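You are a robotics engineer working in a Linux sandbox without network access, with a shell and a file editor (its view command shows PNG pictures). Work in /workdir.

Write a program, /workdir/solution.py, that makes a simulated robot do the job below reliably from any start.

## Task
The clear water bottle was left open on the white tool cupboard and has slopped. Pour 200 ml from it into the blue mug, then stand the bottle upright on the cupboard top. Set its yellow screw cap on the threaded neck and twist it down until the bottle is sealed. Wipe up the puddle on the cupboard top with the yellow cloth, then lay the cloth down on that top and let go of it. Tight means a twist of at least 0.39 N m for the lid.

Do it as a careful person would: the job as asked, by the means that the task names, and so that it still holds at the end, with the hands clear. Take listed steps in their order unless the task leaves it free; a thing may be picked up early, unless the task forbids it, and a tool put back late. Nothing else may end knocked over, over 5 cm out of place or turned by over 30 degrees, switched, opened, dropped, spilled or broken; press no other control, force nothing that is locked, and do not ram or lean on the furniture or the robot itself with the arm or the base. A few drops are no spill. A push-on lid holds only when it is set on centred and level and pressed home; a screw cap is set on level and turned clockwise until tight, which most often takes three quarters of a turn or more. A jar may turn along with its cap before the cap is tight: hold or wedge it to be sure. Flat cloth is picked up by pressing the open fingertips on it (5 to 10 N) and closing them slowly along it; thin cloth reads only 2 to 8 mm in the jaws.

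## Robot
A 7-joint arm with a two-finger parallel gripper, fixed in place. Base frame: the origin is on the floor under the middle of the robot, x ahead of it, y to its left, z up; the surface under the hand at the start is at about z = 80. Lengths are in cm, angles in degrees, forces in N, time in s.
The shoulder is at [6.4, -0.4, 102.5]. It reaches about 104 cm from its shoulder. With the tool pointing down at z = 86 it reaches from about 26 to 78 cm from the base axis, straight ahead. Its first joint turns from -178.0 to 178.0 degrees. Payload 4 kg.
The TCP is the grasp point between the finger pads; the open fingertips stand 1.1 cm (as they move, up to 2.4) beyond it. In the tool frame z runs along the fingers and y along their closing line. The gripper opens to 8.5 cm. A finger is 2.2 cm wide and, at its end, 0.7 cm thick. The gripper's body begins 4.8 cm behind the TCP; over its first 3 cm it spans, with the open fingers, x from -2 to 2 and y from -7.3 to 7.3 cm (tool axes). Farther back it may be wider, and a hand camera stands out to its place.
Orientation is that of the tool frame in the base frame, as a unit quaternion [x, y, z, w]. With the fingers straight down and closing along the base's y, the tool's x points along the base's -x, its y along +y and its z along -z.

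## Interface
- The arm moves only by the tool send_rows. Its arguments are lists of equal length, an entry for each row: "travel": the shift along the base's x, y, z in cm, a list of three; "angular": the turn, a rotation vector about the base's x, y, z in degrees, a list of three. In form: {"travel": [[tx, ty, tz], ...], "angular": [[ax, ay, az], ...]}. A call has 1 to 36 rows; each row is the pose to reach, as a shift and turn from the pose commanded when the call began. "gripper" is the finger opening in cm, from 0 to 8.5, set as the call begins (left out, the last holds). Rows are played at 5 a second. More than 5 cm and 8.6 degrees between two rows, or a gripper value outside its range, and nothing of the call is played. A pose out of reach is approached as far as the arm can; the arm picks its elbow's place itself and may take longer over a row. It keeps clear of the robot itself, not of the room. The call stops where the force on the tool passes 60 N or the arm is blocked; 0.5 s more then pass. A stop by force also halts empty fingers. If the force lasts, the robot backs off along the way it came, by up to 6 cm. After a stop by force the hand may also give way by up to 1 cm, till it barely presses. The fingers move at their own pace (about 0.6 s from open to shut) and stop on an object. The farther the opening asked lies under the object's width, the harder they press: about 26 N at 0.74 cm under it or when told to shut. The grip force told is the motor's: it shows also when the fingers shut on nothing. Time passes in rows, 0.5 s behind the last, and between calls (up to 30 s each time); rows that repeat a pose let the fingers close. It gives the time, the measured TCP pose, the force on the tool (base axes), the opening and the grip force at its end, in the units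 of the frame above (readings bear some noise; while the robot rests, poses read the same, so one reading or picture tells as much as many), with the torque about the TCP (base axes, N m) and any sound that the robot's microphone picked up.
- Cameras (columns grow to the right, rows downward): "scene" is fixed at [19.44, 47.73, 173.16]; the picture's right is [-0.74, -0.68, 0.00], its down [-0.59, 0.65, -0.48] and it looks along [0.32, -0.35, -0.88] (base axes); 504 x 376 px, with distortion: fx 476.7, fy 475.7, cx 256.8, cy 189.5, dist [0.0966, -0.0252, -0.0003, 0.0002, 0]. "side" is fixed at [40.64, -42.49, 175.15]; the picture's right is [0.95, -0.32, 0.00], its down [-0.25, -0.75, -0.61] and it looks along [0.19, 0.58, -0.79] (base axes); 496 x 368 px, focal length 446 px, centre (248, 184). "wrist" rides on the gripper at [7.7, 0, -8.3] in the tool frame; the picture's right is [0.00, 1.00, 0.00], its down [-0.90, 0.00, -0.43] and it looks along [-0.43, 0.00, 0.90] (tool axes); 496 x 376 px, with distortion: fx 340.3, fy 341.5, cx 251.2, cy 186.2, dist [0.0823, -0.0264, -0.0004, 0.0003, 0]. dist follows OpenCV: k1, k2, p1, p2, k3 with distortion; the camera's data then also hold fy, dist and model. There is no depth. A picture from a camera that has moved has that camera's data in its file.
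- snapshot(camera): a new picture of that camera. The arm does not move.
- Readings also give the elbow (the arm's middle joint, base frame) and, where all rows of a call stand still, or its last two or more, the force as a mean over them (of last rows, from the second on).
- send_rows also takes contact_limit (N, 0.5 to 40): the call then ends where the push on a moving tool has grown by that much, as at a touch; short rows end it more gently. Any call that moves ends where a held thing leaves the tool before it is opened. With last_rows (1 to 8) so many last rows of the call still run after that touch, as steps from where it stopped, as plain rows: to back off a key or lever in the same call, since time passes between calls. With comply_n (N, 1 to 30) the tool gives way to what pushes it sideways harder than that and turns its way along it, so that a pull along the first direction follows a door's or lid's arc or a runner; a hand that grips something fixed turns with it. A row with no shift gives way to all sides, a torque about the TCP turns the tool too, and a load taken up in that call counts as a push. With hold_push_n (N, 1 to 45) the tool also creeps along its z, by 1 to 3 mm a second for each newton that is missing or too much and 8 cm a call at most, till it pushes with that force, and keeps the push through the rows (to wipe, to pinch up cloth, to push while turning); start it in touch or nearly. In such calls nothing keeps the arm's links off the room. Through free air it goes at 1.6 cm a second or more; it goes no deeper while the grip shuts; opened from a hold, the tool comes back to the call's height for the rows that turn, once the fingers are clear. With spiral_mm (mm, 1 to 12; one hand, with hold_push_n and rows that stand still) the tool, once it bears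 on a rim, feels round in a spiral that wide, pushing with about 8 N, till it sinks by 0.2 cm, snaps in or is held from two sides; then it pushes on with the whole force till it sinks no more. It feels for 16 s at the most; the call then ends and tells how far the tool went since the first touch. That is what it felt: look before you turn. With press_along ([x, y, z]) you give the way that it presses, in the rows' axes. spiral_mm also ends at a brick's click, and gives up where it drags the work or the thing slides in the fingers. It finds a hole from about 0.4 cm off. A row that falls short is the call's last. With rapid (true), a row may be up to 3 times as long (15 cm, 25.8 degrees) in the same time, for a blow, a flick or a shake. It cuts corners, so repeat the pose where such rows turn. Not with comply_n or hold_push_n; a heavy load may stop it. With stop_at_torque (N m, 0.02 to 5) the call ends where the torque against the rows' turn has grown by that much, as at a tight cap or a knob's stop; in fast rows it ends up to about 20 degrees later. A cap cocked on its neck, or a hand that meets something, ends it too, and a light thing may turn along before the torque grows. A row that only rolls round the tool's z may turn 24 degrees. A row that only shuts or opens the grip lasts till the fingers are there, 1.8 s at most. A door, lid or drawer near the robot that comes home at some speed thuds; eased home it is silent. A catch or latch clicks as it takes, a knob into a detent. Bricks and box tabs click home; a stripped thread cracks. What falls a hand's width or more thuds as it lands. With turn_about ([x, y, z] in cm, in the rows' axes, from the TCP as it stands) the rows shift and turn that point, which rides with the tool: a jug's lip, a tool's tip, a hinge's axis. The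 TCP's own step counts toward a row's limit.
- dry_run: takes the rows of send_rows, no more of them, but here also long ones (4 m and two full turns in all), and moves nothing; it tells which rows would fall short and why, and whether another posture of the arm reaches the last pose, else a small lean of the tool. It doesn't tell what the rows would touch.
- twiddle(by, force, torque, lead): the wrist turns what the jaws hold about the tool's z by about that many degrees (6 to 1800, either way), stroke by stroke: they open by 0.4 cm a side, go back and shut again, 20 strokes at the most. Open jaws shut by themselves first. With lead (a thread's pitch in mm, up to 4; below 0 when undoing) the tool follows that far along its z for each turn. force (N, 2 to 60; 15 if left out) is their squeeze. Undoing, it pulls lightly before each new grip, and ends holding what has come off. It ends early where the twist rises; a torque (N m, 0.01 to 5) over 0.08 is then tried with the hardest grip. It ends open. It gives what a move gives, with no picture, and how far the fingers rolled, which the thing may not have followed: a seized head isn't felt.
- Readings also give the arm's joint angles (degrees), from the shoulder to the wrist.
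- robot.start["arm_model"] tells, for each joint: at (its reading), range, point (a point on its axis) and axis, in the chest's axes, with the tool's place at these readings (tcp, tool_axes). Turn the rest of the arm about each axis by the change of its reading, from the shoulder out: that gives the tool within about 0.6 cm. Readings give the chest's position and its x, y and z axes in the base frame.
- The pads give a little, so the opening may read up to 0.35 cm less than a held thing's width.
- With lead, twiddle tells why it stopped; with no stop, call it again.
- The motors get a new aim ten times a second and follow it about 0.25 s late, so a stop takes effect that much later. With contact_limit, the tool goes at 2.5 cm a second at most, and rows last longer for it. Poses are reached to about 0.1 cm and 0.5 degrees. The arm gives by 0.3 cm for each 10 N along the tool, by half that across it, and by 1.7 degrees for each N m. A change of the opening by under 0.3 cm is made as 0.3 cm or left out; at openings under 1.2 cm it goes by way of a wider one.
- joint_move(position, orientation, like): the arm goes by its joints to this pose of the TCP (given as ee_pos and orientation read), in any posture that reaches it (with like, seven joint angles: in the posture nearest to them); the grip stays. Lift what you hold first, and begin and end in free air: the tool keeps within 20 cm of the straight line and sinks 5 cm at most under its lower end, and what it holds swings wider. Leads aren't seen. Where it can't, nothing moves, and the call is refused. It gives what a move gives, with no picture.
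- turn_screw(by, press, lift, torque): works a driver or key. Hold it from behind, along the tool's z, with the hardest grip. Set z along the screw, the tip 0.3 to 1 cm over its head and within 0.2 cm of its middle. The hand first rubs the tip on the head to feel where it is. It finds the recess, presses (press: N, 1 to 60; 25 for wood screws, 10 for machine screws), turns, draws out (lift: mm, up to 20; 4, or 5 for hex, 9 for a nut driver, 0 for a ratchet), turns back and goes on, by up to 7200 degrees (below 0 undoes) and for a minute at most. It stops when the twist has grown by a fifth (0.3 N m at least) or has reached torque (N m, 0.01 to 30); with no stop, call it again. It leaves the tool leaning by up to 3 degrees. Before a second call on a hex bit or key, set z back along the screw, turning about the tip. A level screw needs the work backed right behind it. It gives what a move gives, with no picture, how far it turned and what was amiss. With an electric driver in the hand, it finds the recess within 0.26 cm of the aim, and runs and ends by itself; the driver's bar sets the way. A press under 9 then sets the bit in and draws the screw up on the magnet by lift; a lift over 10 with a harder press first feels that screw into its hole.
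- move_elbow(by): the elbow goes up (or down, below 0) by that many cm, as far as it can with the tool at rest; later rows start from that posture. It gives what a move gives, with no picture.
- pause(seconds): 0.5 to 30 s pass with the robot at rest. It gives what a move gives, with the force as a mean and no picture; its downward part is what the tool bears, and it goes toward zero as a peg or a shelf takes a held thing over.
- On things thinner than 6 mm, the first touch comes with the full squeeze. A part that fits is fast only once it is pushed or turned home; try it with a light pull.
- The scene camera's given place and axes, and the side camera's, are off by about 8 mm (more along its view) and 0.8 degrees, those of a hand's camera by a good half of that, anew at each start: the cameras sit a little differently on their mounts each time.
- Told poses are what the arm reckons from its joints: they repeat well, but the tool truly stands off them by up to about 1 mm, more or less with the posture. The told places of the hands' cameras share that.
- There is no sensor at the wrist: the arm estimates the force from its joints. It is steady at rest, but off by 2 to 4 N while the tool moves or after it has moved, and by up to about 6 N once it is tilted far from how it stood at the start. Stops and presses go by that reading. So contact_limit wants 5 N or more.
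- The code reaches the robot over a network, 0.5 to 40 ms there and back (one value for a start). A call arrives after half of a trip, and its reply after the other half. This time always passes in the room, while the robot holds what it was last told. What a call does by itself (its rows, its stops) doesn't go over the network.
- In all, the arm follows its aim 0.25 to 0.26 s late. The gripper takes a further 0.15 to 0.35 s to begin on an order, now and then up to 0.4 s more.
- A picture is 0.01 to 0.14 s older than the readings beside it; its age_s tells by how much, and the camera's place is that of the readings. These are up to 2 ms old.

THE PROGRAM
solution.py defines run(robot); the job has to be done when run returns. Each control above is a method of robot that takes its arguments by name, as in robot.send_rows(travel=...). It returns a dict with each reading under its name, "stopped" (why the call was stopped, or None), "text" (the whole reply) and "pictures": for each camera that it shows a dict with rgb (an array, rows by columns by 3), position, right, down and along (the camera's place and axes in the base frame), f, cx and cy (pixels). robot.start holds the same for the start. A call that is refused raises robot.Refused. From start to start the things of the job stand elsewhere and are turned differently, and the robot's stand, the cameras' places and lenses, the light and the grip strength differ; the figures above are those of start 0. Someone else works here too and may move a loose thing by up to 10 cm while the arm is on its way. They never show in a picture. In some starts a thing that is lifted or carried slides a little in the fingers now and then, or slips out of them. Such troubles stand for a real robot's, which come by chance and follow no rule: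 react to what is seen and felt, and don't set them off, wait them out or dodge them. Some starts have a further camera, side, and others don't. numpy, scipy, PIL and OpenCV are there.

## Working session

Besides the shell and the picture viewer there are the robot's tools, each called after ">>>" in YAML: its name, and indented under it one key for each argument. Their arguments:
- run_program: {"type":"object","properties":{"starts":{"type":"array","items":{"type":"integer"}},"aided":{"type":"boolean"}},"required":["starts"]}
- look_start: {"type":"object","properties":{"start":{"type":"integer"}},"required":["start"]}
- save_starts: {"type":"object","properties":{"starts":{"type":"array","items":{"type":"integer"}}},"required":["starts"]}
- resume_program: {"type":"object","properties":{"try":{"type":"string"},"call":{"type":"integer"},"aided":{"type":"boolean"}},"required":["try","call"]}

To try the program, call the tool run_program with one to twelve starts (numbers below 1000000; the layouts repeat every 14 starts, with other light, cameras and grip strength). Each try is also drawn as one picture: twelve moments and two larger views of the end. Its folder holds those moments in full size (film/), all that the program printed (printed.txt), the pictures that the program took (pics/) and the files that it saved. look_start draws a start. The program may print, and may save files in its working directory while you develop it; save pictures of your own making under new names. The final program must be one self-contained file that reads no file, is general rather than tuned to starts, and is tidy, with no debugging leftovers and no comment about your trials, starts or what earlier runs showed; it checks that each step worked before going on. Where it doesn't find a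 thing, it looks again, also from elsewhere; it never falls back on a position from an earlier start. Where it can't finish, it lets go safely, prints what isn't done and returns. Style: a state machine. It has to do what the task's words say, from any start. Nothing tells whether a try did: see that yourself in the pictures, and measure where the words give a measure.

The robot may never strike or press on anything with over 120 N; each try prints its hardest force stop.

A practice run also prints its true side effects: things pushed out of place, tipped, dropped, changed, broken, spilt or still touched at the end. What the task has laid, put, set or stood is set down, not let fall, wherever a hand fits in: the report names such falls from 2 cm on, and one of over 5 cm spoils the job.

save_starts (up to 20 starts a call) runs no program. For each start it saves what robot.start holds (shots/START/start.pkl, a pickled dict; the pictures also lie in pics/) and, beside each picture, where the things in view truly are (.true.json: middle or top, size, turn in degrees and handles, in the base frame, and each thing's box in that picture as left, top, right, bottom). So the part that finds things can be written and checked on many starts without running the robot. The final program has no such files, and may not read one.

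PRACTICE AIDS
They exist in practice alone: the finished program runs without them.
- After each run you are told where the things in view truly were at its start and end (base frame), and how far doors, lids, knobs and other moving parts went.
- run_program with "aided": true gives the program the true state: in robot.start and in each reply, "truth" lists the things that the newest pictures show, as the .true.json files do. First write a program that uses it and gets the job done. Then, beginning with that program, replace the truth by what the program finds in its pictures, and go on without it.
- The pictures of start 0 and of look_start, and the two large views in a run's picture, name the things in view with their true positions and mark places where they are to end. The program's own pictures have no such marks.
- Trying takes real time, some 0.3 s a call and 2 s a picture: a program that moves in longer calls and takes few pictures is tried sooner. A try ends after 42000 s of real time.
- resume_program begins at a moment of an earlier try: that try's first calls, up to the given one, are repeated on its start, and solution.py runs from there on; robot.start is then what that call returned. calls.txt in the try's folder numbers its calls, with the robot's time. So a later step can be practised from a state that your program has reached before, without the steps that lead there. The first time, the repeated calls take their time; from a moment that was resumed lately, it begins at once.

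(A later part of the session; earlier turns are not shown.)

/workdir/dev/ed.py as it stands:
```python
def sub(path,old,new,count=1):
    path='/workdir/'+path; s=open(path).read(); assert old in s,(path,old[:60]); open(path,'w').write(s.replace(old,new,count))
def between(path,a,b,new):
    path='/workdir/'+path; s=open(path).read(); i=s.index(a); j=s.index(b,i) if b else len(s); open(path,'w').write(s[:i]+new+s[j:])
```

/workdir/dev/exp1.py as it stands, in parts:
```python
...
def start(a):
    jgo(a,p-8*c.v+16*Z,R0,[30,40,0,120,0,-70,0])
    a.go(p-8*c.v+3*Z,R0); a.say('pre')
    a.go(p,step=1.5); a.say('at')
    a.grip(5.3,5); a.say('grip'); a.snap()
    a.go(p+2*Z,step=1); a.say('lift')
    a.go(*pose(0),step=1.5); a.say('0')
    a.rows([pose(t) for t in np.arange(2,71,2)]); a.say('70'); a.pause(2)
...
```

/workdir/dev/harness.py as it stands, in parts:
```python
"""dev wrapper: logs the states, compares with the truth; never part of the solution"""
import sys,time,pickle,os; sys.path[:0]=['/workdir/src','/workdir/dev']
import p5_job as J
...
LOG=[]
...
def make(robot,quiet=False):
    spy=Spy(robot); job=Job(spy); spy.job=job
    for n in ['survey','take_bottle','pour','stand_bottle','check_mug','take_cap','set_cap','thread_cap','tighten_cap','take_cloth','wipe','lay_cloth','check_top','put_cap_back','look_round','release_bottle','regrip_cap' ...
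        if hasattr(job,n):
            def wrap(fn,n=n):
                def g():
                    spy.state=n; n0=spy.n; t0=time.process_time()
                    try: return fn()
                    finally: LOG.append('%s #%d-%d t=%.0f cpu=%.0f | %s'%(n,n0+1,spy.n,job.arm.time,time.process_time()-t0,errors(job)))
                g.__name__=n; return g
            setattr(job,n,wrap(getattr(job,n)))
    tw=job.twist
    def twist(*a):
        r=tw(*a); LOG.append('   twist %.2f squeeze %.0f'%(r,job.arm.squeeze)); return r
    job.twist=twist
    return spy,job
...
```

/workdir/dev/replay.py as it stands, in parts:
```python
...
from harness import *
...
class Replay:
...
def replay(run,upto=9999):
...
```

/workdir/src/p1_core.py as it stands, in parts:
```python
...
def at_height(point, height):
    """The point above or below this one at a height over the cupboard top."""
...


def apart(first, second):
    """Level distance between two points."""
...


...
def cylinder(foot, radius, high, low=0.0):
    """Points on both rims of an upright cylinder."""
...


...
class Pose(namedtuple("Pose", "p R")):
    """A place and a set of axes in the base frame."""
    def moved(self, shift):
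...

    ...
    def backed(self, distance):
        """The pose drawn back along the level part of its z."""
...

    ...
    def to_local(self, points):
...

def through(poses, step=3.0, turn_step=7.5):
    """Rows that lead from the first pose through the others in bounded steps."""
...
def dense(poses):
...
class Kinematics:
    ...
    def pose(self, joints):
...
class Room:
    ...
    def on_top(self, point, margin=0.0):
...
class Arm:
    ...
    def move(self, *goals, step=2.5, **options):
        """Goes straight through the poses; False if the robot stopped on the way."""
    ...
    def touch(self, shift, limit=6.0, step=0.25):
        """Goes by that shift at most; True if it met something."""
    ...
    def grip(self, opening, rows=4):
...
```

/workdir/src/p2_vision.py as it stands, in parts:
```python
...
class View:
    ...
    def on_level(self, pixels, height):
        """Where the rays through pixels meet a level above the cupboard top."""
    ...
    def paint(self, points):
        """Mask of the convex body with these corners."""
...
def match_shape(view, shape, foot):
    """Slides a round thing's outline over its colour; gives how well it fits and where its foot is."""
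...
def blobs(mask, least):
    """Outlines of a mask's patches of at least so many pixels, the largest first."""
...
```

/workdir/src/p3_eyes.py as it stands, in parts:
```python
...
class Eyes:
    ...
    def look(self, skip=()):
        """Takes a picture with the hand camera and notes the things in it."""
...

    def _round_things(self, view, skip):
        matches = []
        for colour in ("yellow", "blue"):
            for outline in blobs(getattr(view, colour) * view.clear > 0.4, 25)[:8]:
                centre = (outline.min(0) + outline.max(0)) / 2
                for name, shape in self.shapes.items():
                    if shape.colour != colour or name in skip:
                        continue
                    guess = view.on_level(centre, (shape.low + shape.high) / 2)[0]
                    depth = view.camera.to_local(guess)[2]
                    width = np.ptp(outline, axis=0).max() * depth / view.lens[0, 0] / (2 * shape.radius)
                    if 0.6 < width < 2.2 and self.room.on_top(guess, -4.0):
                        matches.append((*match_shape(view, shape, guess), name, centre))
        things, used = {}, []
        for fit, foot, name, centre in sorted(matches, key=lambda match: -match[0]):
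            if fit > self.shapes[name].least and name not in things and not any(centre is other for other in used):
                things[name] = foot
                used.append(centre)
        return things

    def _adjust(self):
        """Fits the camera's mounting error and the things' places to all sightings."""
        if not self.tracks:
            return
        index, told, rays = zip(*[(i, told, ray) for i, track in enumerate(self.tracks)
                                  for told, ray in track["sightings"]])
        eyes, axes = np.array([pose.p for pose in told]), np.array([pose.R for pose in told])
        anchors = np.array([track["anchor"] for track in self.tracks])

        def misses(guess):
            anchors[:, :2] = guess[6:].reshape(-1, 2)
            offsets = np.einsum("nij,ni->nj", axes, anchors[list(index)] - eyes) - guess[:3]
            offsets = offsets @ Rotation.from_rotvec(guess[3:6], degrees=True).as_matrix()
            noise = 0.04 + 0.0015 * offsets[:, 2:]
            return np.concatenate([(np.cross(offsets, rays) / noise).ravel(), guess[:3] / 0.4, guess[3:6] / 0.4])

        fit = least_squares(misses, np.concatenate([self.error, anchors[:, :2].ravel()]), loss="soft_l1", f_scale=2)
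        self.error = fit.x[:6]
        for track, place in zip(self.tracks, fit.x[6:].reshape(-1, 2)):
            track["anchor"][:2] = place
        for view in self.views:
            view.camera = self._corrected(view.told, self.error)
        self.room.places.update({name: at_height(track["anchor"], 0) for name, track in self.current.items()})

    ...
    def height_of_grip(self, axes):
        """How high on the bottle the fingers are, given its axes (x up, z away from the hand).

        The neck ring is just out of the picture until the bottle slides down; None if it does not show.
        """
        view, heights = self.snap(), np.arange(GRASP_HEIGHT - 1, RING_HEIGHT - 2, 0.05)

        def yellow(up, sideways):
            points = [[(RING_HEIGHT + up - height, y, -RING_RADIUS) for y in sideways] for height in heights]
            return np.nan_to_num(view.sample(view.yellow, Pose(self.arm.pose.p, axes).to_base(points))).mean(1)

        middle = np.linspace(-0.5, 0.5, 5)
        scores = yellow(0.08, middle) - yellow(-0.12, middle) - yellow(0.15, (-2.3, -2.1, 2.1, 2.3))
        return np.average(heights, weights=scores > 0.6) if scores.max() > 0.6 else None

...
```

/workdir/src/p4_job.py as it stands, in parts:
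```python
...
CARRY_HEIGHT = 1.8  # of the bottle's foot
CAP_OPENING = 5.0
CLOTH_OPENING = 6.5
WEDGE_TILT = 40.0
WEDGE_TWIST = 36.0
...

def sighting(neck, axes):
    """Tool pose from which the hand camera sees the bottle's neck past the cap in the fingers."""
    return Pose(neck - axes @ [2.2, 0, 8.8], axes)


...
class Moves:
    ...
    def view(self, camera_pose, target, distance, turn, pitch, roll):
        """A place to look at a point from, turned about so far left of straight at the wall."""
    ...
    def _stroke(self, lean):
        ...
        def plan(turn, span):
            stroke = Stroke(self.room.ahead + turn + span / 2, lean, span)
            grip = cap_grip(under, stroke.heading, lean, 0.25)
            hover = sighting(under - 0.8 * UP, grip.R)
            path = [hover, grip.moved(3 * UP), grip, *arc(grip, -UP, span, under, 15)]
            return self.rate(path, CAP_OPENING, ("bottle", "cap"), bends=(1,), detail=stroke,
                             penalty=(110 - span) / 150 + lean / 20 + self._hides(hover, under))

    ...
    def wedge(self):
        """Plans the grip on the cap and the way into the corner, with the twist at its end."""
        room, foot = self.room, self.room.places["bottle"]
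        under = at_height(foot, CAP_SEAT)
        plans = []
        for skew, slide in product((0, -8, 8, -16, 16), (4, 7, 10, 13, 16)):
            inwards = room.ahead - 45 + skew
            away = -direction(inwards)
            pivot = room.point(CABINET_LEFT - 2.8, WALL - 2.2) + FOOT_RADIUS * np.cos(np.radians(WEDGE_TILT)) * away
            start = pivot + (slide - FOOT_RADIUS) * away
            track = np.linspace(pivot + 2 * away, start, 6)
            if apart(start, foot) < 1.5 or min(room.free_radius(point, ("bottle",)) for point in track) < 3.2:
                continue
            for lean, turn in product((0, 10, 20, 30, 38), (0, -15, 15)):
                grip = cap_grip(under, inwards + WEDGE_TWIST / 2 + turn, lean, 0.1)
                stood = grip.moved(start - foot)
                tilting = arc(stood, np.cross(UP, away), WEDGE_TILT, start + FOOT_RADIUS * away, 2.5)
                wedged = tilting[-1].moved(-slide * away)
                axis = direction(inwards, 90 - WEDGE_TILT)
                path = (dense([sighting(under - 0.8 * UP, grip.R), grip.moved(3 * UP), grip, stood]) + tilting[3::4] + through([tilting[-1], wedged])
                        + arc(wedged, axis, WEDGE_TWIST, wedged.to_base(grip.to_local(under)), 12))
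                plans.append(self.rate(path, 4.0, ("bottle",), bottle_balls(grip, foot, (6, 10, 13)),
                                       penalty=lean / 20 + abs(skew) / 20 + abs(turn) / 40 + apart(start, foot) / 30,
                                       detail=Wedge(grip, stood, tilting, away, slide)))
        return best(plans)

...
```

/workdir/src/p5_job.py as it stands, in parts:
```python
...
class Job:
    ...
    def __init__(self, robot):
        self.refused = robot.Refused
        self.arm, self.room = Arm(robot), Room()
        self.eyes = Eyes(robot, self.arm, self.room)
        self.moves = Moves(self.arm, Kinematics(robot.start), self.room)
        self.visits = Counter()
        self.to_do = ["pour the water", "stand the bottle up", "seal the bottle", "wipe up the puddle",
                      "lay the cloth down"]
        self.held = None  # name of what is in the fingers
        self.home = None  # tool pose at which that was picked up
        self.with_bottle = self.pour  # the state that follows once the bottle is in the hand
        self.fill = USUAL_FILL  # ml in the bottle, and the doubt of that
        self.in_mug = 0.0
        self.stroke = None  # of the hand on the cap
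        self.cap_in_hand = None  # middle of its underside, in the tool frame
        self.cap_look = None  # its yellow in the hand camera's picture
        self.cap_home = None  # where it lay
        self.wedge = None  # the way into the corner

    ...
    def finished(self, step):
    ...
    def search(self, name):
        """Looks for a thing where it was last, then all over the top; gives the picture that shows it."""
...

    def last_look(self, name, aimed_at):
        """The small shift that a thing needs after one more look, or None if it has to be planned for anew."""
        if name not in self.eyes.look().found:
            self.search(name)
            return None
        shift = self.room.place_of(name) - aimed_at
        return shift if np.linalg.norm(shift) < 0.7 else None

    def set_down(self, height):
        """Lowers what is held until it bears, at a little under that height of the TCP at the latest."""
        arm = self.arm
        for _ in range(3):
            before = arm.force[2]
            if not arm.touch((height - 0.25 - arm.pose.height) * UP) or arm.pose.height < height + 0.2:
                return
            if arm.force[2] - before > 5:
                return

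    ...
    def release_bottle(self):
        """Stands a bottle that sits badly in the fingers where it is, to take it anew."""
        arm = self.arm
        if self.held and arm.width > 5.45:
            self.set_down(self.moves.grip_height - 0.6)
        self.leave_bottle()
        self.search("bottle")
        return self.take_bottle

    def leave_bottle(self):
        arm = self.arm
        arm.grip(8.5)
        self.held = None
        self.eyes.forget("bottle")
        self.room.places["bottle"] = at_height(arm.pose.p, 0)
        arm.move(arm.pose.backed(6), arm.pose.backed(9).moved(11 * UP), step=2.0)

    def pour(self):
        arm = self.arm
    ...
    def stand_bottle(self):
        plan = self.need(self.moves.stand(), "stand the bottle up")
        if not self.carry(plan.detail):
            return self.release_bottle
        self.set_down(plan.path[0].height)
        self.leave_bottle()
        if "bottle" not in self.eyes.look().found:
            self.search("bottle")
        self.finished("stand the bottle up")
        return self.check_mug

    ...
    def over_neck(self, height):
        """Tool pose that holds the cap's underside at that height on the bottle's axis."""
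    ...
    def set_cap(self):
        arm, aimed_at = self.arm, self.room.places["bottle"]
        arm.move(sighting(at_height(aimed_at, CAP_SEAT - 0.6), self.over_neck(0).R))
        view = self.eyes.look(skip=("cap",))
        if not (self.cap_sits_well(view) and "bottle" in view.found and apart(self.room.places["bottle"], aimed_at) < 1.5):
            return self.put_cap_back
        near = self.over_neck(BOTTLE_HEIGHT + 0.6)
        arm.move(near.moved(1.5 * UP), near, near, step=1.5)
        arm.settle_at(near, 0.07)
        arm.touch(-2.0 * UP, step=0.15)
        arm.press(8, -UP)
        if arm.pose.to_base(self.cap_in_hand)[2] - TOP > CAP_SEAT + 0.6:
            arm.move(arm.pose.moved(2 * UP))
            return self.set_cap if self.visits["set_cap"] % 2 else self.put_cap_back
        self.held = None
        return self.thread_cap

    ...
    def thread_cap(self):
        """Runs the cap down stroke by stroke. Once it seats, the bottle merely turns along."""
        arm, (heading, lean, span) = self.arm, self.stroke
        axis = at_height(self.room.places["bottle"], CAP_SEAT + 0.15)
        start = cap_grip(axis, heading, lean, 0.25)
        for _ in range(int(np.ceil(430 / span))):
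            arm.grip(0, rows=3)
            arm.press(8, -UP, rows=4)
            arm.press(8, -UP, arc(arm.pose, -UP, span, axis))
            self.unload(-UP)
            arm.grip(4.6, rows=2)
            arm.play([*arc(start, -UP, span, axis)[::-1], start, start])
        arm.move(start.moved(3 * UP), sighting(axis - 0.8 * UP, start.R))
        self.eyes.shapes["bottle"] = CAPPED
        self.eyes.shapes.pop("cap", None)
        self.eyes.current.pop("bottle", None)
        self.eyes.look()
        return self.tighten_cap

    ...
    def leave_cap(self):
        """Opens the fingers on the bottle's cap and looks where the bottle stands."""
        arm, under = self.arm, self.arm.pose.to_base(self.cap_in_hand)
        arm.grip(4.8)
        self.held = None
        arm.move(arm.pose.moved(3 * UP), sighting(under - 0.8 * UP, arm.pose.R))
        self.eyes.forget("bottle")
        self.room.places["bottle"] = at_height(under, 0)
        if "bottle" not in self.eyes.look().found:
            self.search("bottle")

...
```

View /workdir/view/a.png

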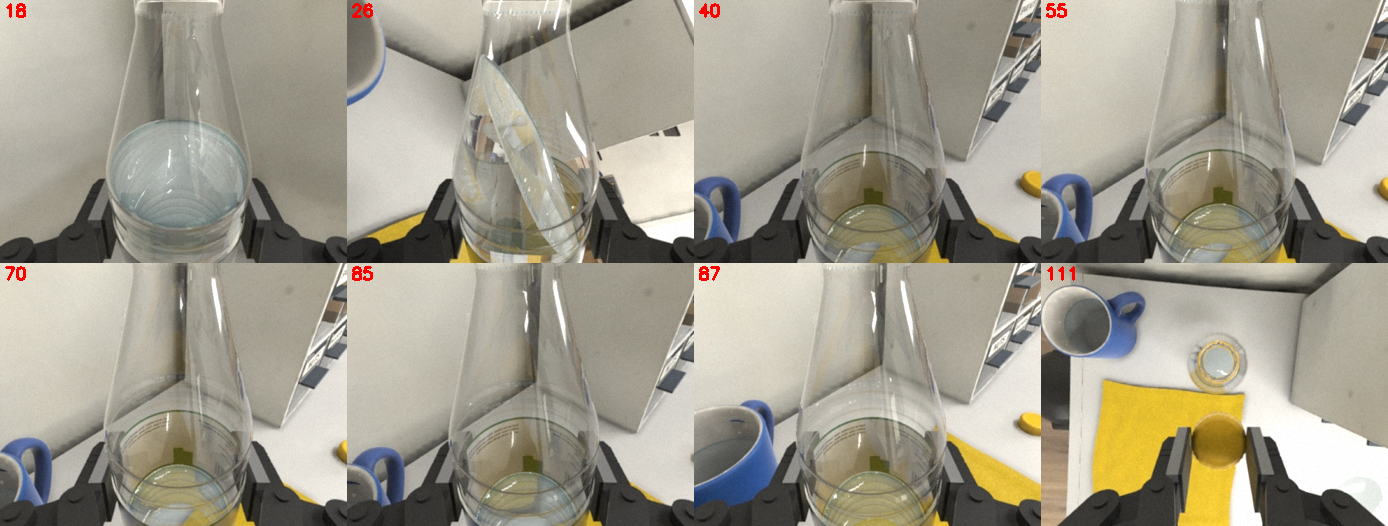

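View /workdir/view/b.png

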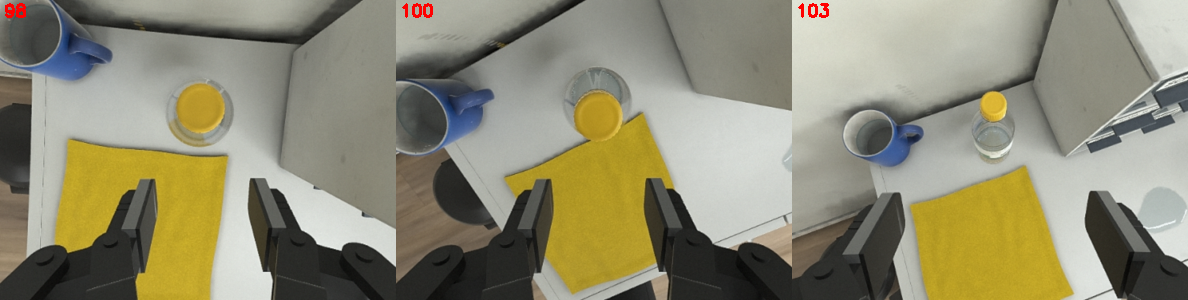

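```bash
cd /workdir; cat > /tmp/e.py <<'EOF'
import sys; sys.path.insert(0,'/workdir/dev')
from ed import *
sub('src/p3_eyes.py',"np.arange(GRASP_HEIGHT - 1, RING_HEIGHT - 2, 0.05)","GRASP_HEIGHT + np.arange(-1, 3.2, 0.05)")
between('src/p3_eyes.py',"    def _round_things(","    def _adjust(",'''    def _round_things(self, view, skip):
        """The round things that show: each is tried where it was, and on the patches of its colour."""
        guesses = [(name, foot) for name, foot in self.room.places.items() if name in self.shapes]
        for name, shape in self.shapes.items():
            for outline in blobs(getattr(view, shape.colour) * view.clear > 0.4, 25)[:8]:
                guess = view.on_level((outline.min(0) + outline.max(0)) / 2, (shape.low + shape.high) / 2)[0]
                width = np.ptp(outline, axis=0).max() * view.camera.to_local(guess)[2] / view.lens[0, 0]
                if 0.6 < width / (2 * shape.radius) < 2.2 and self.room.on_top(guess, -4.0):
                    guesses.append((name, guess))
        matches = [(*match_shape(view, self.shapes[name], guess), name) for name, guess in guesses if name not in skip]
        things, taken = {}, np.zeros_like(view.clear)
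        for fit, foot, name in sorted(matches, key=lambda match: -match[0]):
            shape = self.shapes[name]
            if fit > shape.least and name not in things:
                body = view.paint(cylinder(foot, shape.radius, shape.high, shape.low)) * getattr(view, shape.colour)
                if (body * taken).sum() < 0.5 * body.sum():
                    things[name], taken = foot, np.maximum(taken, body > 0)
        return things

''')
sub('src/p4_job.py','''def sighting(neck, axes):
    """Tool pose from which the hand camera sees the bottle's neck past the cap in the fingers."""
    return Pose(neck - axes @ [2.2, 0, 8.8], axes)''','''def sighting(foot, axes, aside=5.0):
    """Tool pose from which the hand camera sees the bottle's neck, so far aside from the fingers' line."""
    return Pose(at_height(foot, RING_HEIGHT + 0.2) - axes @ [aside, 0, 8.8], axes)''')
sub('src/p4_job.py',"hover = sighting(under - 0.8 * UP, grip.R)","hover = sighting(under, grip.R, PAST_CAP)")
sub('src/p4_job.py',"CAP_OPENING = 5.0\n","CAP_OPENING = 5.0\nPAST_CAP = 2.2  # what lies so far aside shows just beside a cap in the fingers\n")
sub('src/p4_job.py',"""                path = (dense([sighting(under - 0.8 * UP, grip.R), grip.moved(3 * UP), grip, stood]) + tilting[3::4] + through([tilting[-1], wedged])
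""","""                path = (dense([sighting(foot, grip.R), grip.moved(3 * UP), grip, stood])
                        + tilting[3::4] + through([tilting[-1], wedged])
""")
sub('src/p5_job.py',"sighting(at_height(aimed_at, CAP_SEAT - 0.6), self.over_neck(0).R)","sighting(aimed_at, self.over_neck(0).R, PAST_CAP)")
sub('src/p5_job.py',"sighting(axis - 0.8 * UP, start.R)","sighting(axis, start.R)")
sub('src/p5_job.py',"sighting(under - 0.8 * UP, arm.pose.R)","sighting(under, arm.pose.R)")
between('src/p5_job.py',"    def last_look(","    def set_down(",'''    def last_look(self, name, aimed_at):
        """The small shift that a thing needs after one more look, or None if it has to be planned for anew."""
        if name not in self.eyes.look().found and not self.confirmed:
            self.search(name)
            self.confirmed = apart(self.room.places[name], aimed_at) < 0.7
            return None
        self.confirmed = False
        shift = self.room.places[name] - aimed_at
        return shift if np.linalg.norm(shift) < 0.7 else None

''')
sub('src/p5_job.py',"        self.with_bottle = self.pour ","        self.confirmed = False  # whether a thing hidden from the last look was then seen in its place from elsewhere\n        self.with_bottle = self.pour ")
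sub('src/p5_job.py',"if not arm.touch((height - 0.25 - arm.pose.height) * UP) or","if not arm.touch(min(height - 0.25 - arm.pose.height, 0) * UP) or")
sub('src/p5_job.py',"""            self.set_down(self.moves.grip_height - 0.6)
        self.leave_bottle()
        self.search("bottle")
""","""            self.set_down(GRASP_HEIGHT)
        self.leave_bottle()
""")
sub('src/p5_job.py',"""        arm.move(arm.pose.backed(6), arm.pose.backed(9).moved(11 * UP), step=2.0)
""","""        arm.move(arm.pose.backed(6), arm.pose.backed(9).moved(11 * UP), step=2.0)
        self.find("bottle")
""")
sub('src/p5_job.py',"""        if "bottle" not in self.eyes.look().found:
            self.search("bottle")
        self.finished("stand""","""        self.finished("stand""")
sub('src/p5_job.py',"""        if "bottle" not in self.eyes.look().found:
            self.search("bottle")
""","""        self.find("bottle")
""")
sub('src/p5_job.py',"    def last_look(",'''    def find(self, name):
        """Looks for a thing from here, and else from elsewhere."""
        if name not in self.eyes.look().found:
            self.search(name)

    def last_look(''')
sub('dev/harness.py',"    tw=job.twist\n","""    job.with_bottle=job.pour
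    mo=job.meter_out
    def meter_out(flow,*a):
        r=mo(flow,*a); LOG.append('   flow poured %.0f fill %.0f'%(flow.poured,flow.poured+flow.remaining)); return r
    job.meter_out=meter_out
    tw=job.twist
""")
EOF
python3 /tmp/e.py; python3 - <<'EOF'
import sys; sys.path.insert(0,'/workdir/dev')
from replay import *
job,e=replay('038_start0',100); print('\n'.join(LOG)); print(e and e[0], job.eyes.views[-1].found)
EOF
```

```text
survey #1-11 t=18 cpu=3 | cap 0.20 mug 0.40 bottle 0.18 tape 0.28
take_bottle #12-21 t=36 cpu=0 | cap 0.14 mug 0.43 tape 0.19 inhand [ 0.09  0.07 -0.03]
   flow poured 199 fill 367
pour #22-43 t=63 cpu=1 | cap 0.14 mug 0.43 tape 0.19 ML 199 left 167 inhand [0.09 0.1  0.01]
stand_bottle #44-51 t=73 cpu=1 | cap 0.14 mug 0.43 tape 0.19 bottle 0.10
check_mug #52-55 t=79 cpu=1 | cap 0.18 mug 0.27 tape 0.27 bottle 0.17 ML 209 left 167
take_cap #56-65 t=98 cpu=0 | mug 0.26 tape 0.27 bottle 0.16
set_cap #66-71 t=108 cpu=0 | mug 0.27 tape 0.25 bottle 0.07 REL -45.0 lid z 101.3
thread_cap #72-98 t=161 cpu=0 | mug 0.27 tape 0.25 bottle 0.04 REL -160.0 lid z 101.0
tighten_cap #99-100 t=165 cpu=0 | mug 0.27 tape 0.25 bottle 0.04 REL -160.0 lid z 101.0
pause {'bottle': array([59.32, 29.73, 80.  ])}
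```

>>> run_program:
  starts: [0,3,2,6]
  aided: true

```text
start 0: the program ran to its end; ended at 327 s after 177 calls; force stops 0; side effects: none; picture: runs/039_start0/film.png
truly, at the start (base frame, cm): water bottle middle [65.1, 31.9, 90.6], turned 70.0 degrees; mug middle [52.3, 46.0, 84.7], turned -53.0 degrees; tool cupboard top top [64.8, 11.0, 80.0], turned -45.0 degrees; microfibre cloth middle [42.5, 23.0, 80.3], its own corners [[58.9, 22.7, 80.5], [43.4, 38.9, 80.3], [27.0, 23.4, 80.4], [42.4, 7.2, 80.3]], 100% lying open
truly, at the end (base frame, cm): water bottle middle [57.2, 29.3, 90.6], turned -132.0 degrees; mug middle [52.3, 46.0, 84.7], turned -53.0 degrees; tool cupboard top top [64.8, 11.0, 80.0], turned -45.0 degrees; microfibre cloth middle [42.2, 24.0, 82.1], its own corners [[45.0, 21.0, 80.3], [37.6, 27.4, 80.3], [32.5, 26.1, 80.4], [41.6, 18.9, 80.3]], 30% lying open; lid middle [57.2, 29.3, 101.0], turned 14.0 degrees; top left parts cabinet drawer middle [72.5, 18.2, 103.4], slid to 0.0 (shut 0.0, open 12.5); nut middle [71.7, 15.6, 91.3], turned -110.0 degrees; middle left parts cabinet drawer middle [72.5, 18.2, 93.7], slid to 0.0 (shut 0.0, open 12.5); top second parts cabinet drawer middle [79.4, 11.3, 103.4], slid to 0.0 (shut 0.0, open 12.5); middle second parts cabinet drawer middle [79.4, 11.3, 93.7], slid to 0.0 (shut 0.0, open 12.5); nut middle [71.7, 15.6, 81.6], turned -110.0 degrees; bottom left parts cabinet drawer middle [72.5, 18.2, 84.0], slid to 0.0 (shut 0.0, open 12.5); masking tape middle [72.8, -12.0, 81.2], turned 135.0 degrees; bottom second parts cabinet drawer middle [79.4, 11.3, 84.0], slid to 0.0 (shut 0.0, open 12.5); washer middle [78.6, 8.8, 81.3], turned -110.0 degrees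; top third parts cabinet drawer middle [86.2, 4.4, 103.4], slid to 0.0 (shut 0.0, open 12.5)
truly, parts that move: top left parts cabinet drawer slides from 0 (shut) to 125 (open) mm: 0 at the start, 0 to 0 on the way, 0 at the end; middle left parts cabinet drawer slides from 0 (shut) to 125 (open) mm: 0 at the start, 0 to 0 on the way, 0 at the end; top second parts cabinet drawer slides from 0 (shut) to 125 (open) mm: 0 at the start, 0 to 0 on the way, 0 at the end; middle second parts cabinet drawer slides from 0 (shut) to 125 (open) mm: 0 at the start, 0 to 0 on the way, 0 at the end; top third parts cabinet drawer slides from 0 (shut) to 125 (open) mm: 0 at the start, 0 to 0 on the way, 0 at the end; bottom left parts cabinet drawer slides from 0 (shut) to 125 (open) mm: 0 at the start, 0 to 0 on the way, 0 at the end; middle third parts cabinet drawer slides from 0 (shut) to 125 (open) mm: 0 at the start, 0 to 0 on the way, 0 at the end; bottom second parts cabinet drawer slides from 0 (shut) to 125 (open) mm: 0 at the start, 0 to 0 on the way, 0 at the end
The job is done.
survey / take_bottle / pour / stand_bottle / check_mug / take_cap / set_cap / thread_cap / tighten_cap / twist_in_corner / take_cloth / wipe / lay_cloth / check_top

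start 3: the program ran to its end; ended at 352 s after 183 calls; force stops 0; side effects: none; picture: runs/039_start3/film.png
truly, at the start (base frame, cm): water bottle middle [60.6, 31.2, 90.6], turned -95.0 degrees; mug middle [47.4, 46.4, 84.7], turned -9.0 degrees; tool cupboard top top [61.2, 14.6, 80.0], turned -45.0 degrees; microfibre cloth middle [39.0, 26.5, 80.3], its own corners [[55.3, 26.3, 80.5], [39.9, 42.5, 80.3], [23.4, 26.9, 80.4], [38.9, 10.7, 80.3]], 100% lying open; top left parts cabinet drawer middle [69.0, 21.7, 103.4], slid to 0.0 (shut 0.0, open 12.5); top second parts cabinet drawer middle [75.9, 14.8, 103.4], slid to 0.0 (shut 0.0, open 12.5); lid middle [55.2, 14.1, 80.6], turned 135.0 degrees; nut middle [68.2, 19.2, 91.3], turned -110.0 degrees; middle left parts cabinet drawer middle [69.0, 21.7, 93.7], slid to 0.0 (shut 0.0, open 12.5)
truly, at the end (base frame, cm): water bottle middle [53.7, 32.9, 90.6], turned 89.0 degrees; mug middle [47.4, 46.4, 84.7], turned -9.0 degrees; tool cupboard top top [61.2, 14.6, 80.0], turned -45.0 degrees; microfibre cloth middle [37.4, 25.0, 82.1], its own corners [[41.3, 28.0, 80.3], [36.6, 32.9, 80.4], [33.6, 30.6, 80.5], [36.5, 20.1, 80.2]], 25% lying open; lid middle [53.7, 32.9, 101.0], turned 17.0 degrees; top left parts cabinet drawer middle [69.0, 21.7, 103.4], slid to 0.0 (shut 0.0, open 12.5); middle left parts cabinet drawer middle [69.0, 21.7, 93.7], slid to 0.0 (shut 0.0, open 12.5); top second parts cabinet drawer middle [75.9, 14.8, 103.4], slid to 0.0 (shut 0.0, open 12.5); middle second parts cabinet drawer middle [75.9, 14.8, 93.7], slid to 0.0 (shut 0.0, open 12.5); nut middle [68.2, 19.2, 81.6], turned -110.0 degrees; bottom left parts cabinet drawer middle [69.0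, 21.7, 84.0], slid to 0.0 (shut 0.0, open 12.5); masking tape middle [69.3, -8.5, 81.2], turned 135.0 degrees; bottom second parts cabinet drawer middle [75.9, 14.8, 84.0], slid to 0.0 (shut 0.0, open 12.5); washer middle [75.0, 12.3, 81.3], turned -110.0 degrees; top third parts cabinet drawer middle [82.7, 8.0, 103.4], slid to 0.0 (shut 0.0, open 12.5); middle third parts cabinet drawer middle [82.7, 8.0, 93.7], slid to 0.0 (shut 0.0, open 12.5)
truly, parts that move: top left parts cabinet drawer slides from 0 (shut) to 125 (open) mm: 0 at the start, 0 to 0 on the way, 0 at the end; top second parts cabinet drawer slides from 0 (shut) to 125 (open) mm: 0 at the start, 0 to 0 on the way, 0 at the end; middle left parts cabinet drawer slides from 0 (shut) to 125 (open) mm: 0 at the start, 0 to 0 on the way, 0 at the end; middle second parts cabinet drawer slides from 0 (shut) to 125 (open) mm: 0 at the start, 0 to 0 on the way, 0 at the end; top third parts cabinet drawer slides from 0 (shut) to 125 (open) mm: 0 at the start, 0 to 0 on the way, 0 at the end; bottom left parts cabinet drawer slides from 0 (shut) to 125 (open) mm: 0 at the start, 0 to 0 on the way, 0 at the end; middle third parts cabinet drawer slides from 0 (shut) to 125 (open) mm: 0 at the start, 0 to 0 on the way, 0 at the end; bottom second parts cabinet drawer slides from 0 (shut) to 125 (open) mm: 0 at the start, 0 to 0 on the way, 0 at the end
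The job is done.
survey / take_bottle / pour / stand_bottle / check_mug / take_cap / set_cap / thread_cap / tighten_cap / twist_in_corner / take_cloth / wipe / lay_cloth / check_top

start 2: the program ran to its end; ended at 382 s after 218 calls; force stops 0; side effects: none; picture: runs/039_start2/film.png
truly, at the start (base frame, cm): water bottle middle [88.0, 18.0, 90.6], turned 70.0 degrees; mug middle [73.5, 34.3, 84.7], turned -71.0 degrees; tool cupboard top top [86.0, 4.0, 80.0], turned -45.0 degrees; microfibre cloth middle [63.7, 15.9, 80.3], its own corners [[80.1, 15.7, 80.5], [64.6, 31.9, 80.3], [48.2, 16.3, 80.4], [63.6, 0.1, 80.3]], 100% lying open
truly, at the end (base frame, cm): water bottle middle [87.3, 22.9, 90.6], turned -94.0 degrees; mug middle [73.5, 34.3, 84.7], turned -71.0 degrees; tool cupboard top top [86.0, 4.0, 80.0], turned -45.0 degrees; microfibre cloth middle [61.1, 16.0, 81.8], its own corners [[67.1, 14.4, 80.3], [61.9, 19.7, 80.5], [51.9, 18.6, 80.5], [58.8, 9.2, 80.4]], 33% lying open; masking tape middle [94.0, -19.1, 81.2], turned 135.0 degrees; top left parts cabinet drawer middle [93.7, 11.1, 103.4], slid to 0.0 (shut 0.0, open 12.5); middle left parts cabinet drawer middle [93.7, 11.1, 93.7], slid to 0.0 (shut 0.0, open 12.5); washer middle [99.8, 1.7, 91.0], turned -110.0 degrees; top second parts cabinet drawer middle [100.6, 4.2, 103.4], slid to 0.0 (shut 0.0, open 12.5); middle second parts cabinet drawer middle [100.6, 4.2, 93.7], slid to 0.0 (shut 0.0, open 12.5); nut middle [92.9, 8.6, 81.6], turned -110.0 degrees; bottom left parts cabinet drawer middle [93.7, 11.1, 84.0], slid to 0.0 (shut 0.0, open 12.5); lid middle [87.3, 22.9, 101.0], turned 115.0 degrees; washer middle [99.8, 1.7, 81.3], turned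 -110.0 degrees; top third parts cabinet drawer middle [107.5, -2.6, 103.4], slid to 0.0 (shut 0.0, open 12.5); bottom second parts cabinet drawer middle [100.6, 4.2, 84.0], slid to 0.0 (shut 0.0, open 12.5)
truly, parts that move: top left parts cabinet drawer slides from 0 (shut) to 125 (open) mm: 0 at the start, 0 to 0 on the way, 0 at the end; middle left parts cabinet drawer slides from 0 (shut) to 125 (open) mm: 0 at the start, 0 to 0 on the way, 0 at the end; top second parts cabinet drawer slides from 0 (shut) to 125 (open) mm: 0 at the start, 0 to 0 on the way, 0 at the end; middle second parts cabinet drawer slides from 0 (shut) to 125 (open) mm: 0 at the start, 0 to 0 on the way, 0 at the end; bottom left parts cabinet drawer slides from 0 (shut) to 125 (open) mm: 0 at the start, 0 to 0 on the way, 0 at the end; top third parts cabinet drawer slides from 0 (shut) to 125 (open) mm: 0 at the start, 0 to 0 on the way, 0 at the end; bottom second parts cabinet drawer slides from 0 (shut) to 125 (open) mm: 0 at the start, 0 to 0 on the way, 0 at the end; middle third parts cabinet drawer slides from 0 (shut) to 125 (open) mm: 0 at the start, 0 to 0 on the way, 0 at the end
The job is done.
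survey / take_bottle / pour / stand_bottle / check_mug / take_cap / set_cap / thread_cap / tighten_cap / regrip_cap / tighten_cap / twist_in_corner / take_cloth / wipe / lay_cloth / check_top

start 6: the program ran to its end; ended at 350 s after 181 calls; force stops 0; side effects: none; picture: runs/039_start6/film.png
truly, at the start (base frame, cm): water bottle middle [61.9, 21.5, 90.6], turned 62.0 degrees; mug middle [53.3, 30.9, 84.7], turned -69.0 degrees; tool cupboard top top [64.8, 4.0, 80.0], turned -45.0 degrees; microfibre cloth middle [42.5, 15.9, 80.3], its own corners [[58.9, 15.7, 80.5], [43.4, 31.9, 80.3], [27.0, 16.3, 80.4], [42.4, 0.1, 80.3]], 100% lying open; top left parts cabinet drawer middle [72.5, 11.1, 103.4], slid to 0.0 (shut 0.0, open 12.5); top second parts cabinet drawer middle [79.4, 4.2, 103.4], slid to 0.0 (shut 0.0, open 12.5); lid middle [58.7, 3.5, 80.6], turned 135.0 degrees; nut middle [71.7, 8.6, 91.3], turned -110.0 degrees; middle left parts cabinet drawer middle [72.5, 11.1, 93.7], slid to 0.0 (shut 0.0, open 12.5); middle second parts cabinet drawer middle [79.4, 4.2, 93.7], slid to 0.0 (shut 0.0, open 12.5)
truly, at the end (base frame, cm): water bottle middle [60.1, 22.5, 90.6], turned -100.0 degrees; mug middle [53.3, 31.1, 84.7], turned -68.0 degrees; tool cupboard top top [64.8, 4.0, 80.0], turned -45.0 degrees; microfibre cloth middle [40.6, 14.6, 82.0], its own corners [[44.4, 14.2, 80.3], [36.4, 18.8, 80.3], [30.9, 19.5, 80.4], [41.8, 8.1, 80.4]], 31% lying open; masking tape middle [73.4, -19.5, 81.2], turned 134.0 degrees; top left parts cabinet drawer middle [72.5, 11.1, 103.4], slid to 0.0 (shut 0.0, open 12.5); middle left parts cabinet drawer middle [72.5, 11.1, 93.7], slid to 0.0 (shut 0.0, open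 12.5); washer middle [78.6, 1.7, 91.0], turned -110.0 degrees; top second parts cabinet drawer middle [79.4, 4.2, 103.4], slid to 0.0 (shut 0.0, open 12.5); middle second parts cabinet drawer middle [79.4, 4.2, 93.7], slid to 0.0 (shut 0.0, open 12.5); lid middle [60.1, 22.5, 101.0], turned 137.0 degrees; nut middle [71.7, 8.6, 81.6], turned -110.0 degrees; bottom left parts cabinet drawer middle [72.5, 11.1, 84.0], slid to 0.0 (shut 0.0, open 12.5); top third parts cabinet drawer middle [86.2, -2.6, 103.4], slid to 0.0 (shut 0.0, open 12.5); washer middle [78.6, 1.7, 81.3], turned -110.0 degrees; bottom second parts cabinet drawer middle [79.4, 4.2, 84.0], slid to 0.0 (shut 0.0, open 12.5)
truly, parts that move: top left parts cabinet drawer slides from 0 (shut) to 125 (open) mm: 0 at the start, 0 to 0 on the way, 0 at the end; top second parts cabinet drawer slides from 0 (shut) to 125 (open) mm: 0 at the start, 0 to 0 on the way, 0 at the end; middle left parts cabinet drawer slides from 0 (shut) to 125 (open) mm: 0 at the start, 0 to 0 on the way, 0 at the end; middle second parts cabinet drawer slides from 0 (shut) to 125 (open) mm: 0 at the start, 0 to 0 on the way, 0 at the end; bottom left parts cabinet drawer slides from 0 (shut) to 125 (open) mm: 0 at the start, 0 to 0 on the way, 0 at the end; top third parts cabinet drawer slides from 0 (shut) to 125 (open) mm: 0 at the start, 0 to 0 on the way, 0 at the end; bottom second parts cabinet drawer slides from 0 (shut) to 125 (open) mm: 0 at the start, 0 to 0 on the way, 0 at the end; middle third parts cabinet drawer slides from 0 (shut) to 125 (open) mm: 0 at the start, 0 to 0 on the way, 0 at the end
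The job is done.
survey / take_bottle / pour / stand_bottle / check_mug / take_cap / set_cap / thread_cap / tighten_cap / twist_in_corner / take_cloth / wipe / lay_cloth / check_top
```

```bash
cd /workdir; for d in runs/039*; do echo $d; cat $d/log.txt; done
```

```text
runs/039_start0
survey #1-11 t=18 cpu=3 | cap 0.21 mug 0.39 bottle 0.20 tape 0.29
take_bottle #12-21 t=36 cpu=1 | cap 0.15 mug 0.42 tape 0.20 inhand [ 0.12  0.08 -0.03]
   flow poured 200 fill 347
pour #22-45 t=66 cpu=1 | cap 0.15 mug 0.42 tape 0.20 ML 200 left 147 inhand [ 0.14  0.06 -0.03]
stand_bottle #46-53 t=76 cpu=1 | cap 0.15 mug 0.42 tape 0.20 bottle 0.17
check_mug #54-57 t=83 cpu=1 | cap 0.18 mug 0.29 tape 0.26 bottle 0.22 ML 220 left 147
take_cap #58-67 t=102 cpu=1 | mug 0.28 tape 0.27 bottle 0.21
set_cap #68-72 t=110 cpu=0 | mug 0.29 tape 0.25 bottle 0.17 REL -46.0 lid z 101.3
thread_cap #73-101 t=165 cpu=0 | mug 0.29 tape 0.25 bottle 0.06 REL -162.0 lid z 101.0
tighten_cap #102-110 t=178 cpu=1 | mug 0.29 tape 0.24 bottle 1.76 REL -162.0 lid z 101.0
   twist 0.45 squeeze 26
twist_in_corner #111-135 t=236 cpu=0 | mug 0.29 tape 0.24 bottle 0.09 REL -146.0 lid z 101.0
take_cloth #136-151 t=267 cpu=1 | mug 0.29 tape 0.25 bottle 0.09
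wipe #152-168 t=310 cpu=1 | mug 0.29 tape 0.25 bottle 0.09
lay_cloth #169-172 t=318 cpu=0 | mug 0.29 tape 0.25 bottle 0.09
check_top #173-177 t=327 cpu=1 | mug 0.30 tape 0.26 bottle 0.09 REL -146.0 lid z 101.0
runs/039_start2
survey #1-8 t=14 cpu=3 | cap 0.06 mug 0.41 bottle 0.43 tape 0.38
take_bottle #9-17 t=34 cpu=1 | cap 0.07 mug 0.33 tape 0.05 inhand [ 0.2  -0.02 -0.02]
   flow poured 202 fill 407
pour #18-36 t=58 cpu=1 | cap 0.07 mug 0.33 tape 0.05 ML 202 left 205 inhand [ 0.16 -0.03 -0.03]
stand_bottle #37-44 t=69 cpu=1 | cap 0.07 mug 0.33 tape 0.05 bottle 0.11
check_mug #45-52 t=84 cpu=1 | cap 0.06 mug 0.32 tape 0.17 bottle 0.11 ML 202 left 205
take_cap #53-59 t=98 cpu=0 | mug 0.32 tape 0.20 bottle 0.11
set_cap #60-65 t=108 cpu=0 | mug 0.27 tape 0.15 bottle 0.18 REL -106.0 lid z 101.3
thread_cap #66-127 t=203 cpu=1 | mug 0.27 tape 0.15 bottle 0.17 REL 138.0 lid z 101.0
tighten_cap #128-135 t=214 cpu=1 | mug 0.26 tape 0.15 bottle 3.91 REL 138.0 lid z 102.3
regrip_cap #136-139 t=219 cpu=0 | mug 0.26 tape 0.15 bottle 0.20
tighten_cap #140-148 t=232 cpu=1 | mug 0.26 tape 0.15 bottle 2.73 REL 138.0 lid z 101.0
   twist 0.48 squeeze 34
twist_in_corner #149-176 t=290 cpu=0 | mug 0.26 tape 0.15 bottle 0.15 REL 151.0 lid z 101.0
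take_cloth #177-192 t=322 cpu=1 | mug 0.26 tape 0.15 bottle 0.15
wipe #193-209 t=364 cpu=0 | mug 0.26 tape 0.15 bottle 0.15
lay_cloth #210-213 t=372 cpu=0 | mug 0.26 tape 0.15 bottle 0.15
check_top #214-218 t=382 cpu=1 | mug 0.26 tape 0.18 bottle 0.14 REL 151.0 lid z 101.0
runs/039_start3
survey #1-18 t=41 cpu=5 | cap 0.12 mug 0.50 tape 0.18 bottle 0.30
take_bottle #19-29 t=61 cpu=1 | cap 0.08 mug 0.49 tape 0.10 inhand [ 0.02 -0.07  0.16]
   flow poured 200 fill 371
pour #30-48 t=84 cpu=1 | cap 0.08 mug 0.49 tape 0.10 ML 200 left 171 inhand [-0.05 -0.1   0.09]
stand_bottle #49-56 t=94 cpu=1 | cap 0.08 mug 0.49 tape 0.10 bottle 0.20
check_mug #57-60 t=99 cpu=1 | cap 0.07 mug 0.48 tape 0.07 bottle 0.12 ML 191 left 171
take_cap #61-70 t=118 cpu=1 | mug 0.48 tape 0.07 bottle 0.13
set_cap #71-76 t=128 cpu=0 | mug 0.48 tape 0.07 bottle 0.14 REL 170.0 lid z 101.3
thread_cap #77-105 t=183 cpu=0 | mug 0.48 tape 0.07 bottle 0.19 REL 54.0 lid z 101.0
tighten_cap #106-114 t=196 cpu=1 | mug 0.49 tape 0.08 bottle 2.10 REL 54.0 lid z 101.0
   twist 0.47 squeeze 43
twist_in_corner #115-141 t=256 cpu=0 | mug 0.49 tape 0.08 bottle 0.14 REL 72.0 lid z 101.0
take_cloth #142-157 t=294 cpu=1 | mug 0.47 tape 0.08 bottle 0.14
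wipe #158-174 t=335 cpu=1 | mug 0.47 tape 0.08 bottle 0.14
lay_cloth #175-178 t=344 cpu=0 | mug 0.47 tape 0.08 bottle 0.14
check_top #179-183 t=352 cpu=1 | mug 0.46 tape 0.08 bottle 0.14 REL 72.0 lid z 101.0
runs/039_start6
survey #1-11 t=22 cpu=3 | cap 0.01 mug 0.64 bottle 0.11
take_bottle #12-24 t=44 cpu=1 | cap 0.03 mug 0.63 inhand [ 0.1  -0.09  0.09]
   flow poured 200 fill 361
pour #25-48 t=73 cpu=1 | cap 0.03 mug 0.65 ML 200 left 162 inhand [ 0.13 -0.09  0.09]
stand_bottle #49-60 t=88 cpu=1 | cap 0.03 mug 0.65 bottle 0.03 tape 61.33
check_mug #61-64 t=91 cpu=1 | cap 0.05 mug 0.44 bottle 0.12 tape 61.30 ML 202 left 162
take_cap #65-74 t=110 cpu=1 | mug 0.40 bottle 0.06 tape 61.28
set_cap #75-79 t=119 cpu=0 | mug 0.34 bottle 0.10 tape 61.26 REL -138.0 lid z 101.3
thread_cap #80-106 t=172 cpu=0 | mug 0.32 bottle 0.15 tape 61.27 REL 107.0 lid z 101.0
tighten_cap #107-115 t=184 cpu=1 | mug 0.32 bottle 2.26 tape 61.28 REL 107.0 lid z 101.0
   twist 0.46 squeeze 37
twist_in_corner #116-138 t=240 cpu=0 | mug 0.48 tape 61.28 bottle 0.03 REL 123.0 lid z 101.0
take_cloth #139-154 t=278 cpu=1 | mug 0.47 tape 61.31 bottle 0.03
wipe #155-171 t=325 cpu=1 | mug 0.47 tape 61.88 bottle 0.03
lay_cloth #172-175 t=333 cpu=0 | mug 0.47 tape 61.88 bottle 0.03
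check_top #176-181 t=350 cpu=1 | mug 0.47 tape 0.16 bottle 0.03 REL 123.0 lid z 101.0
```

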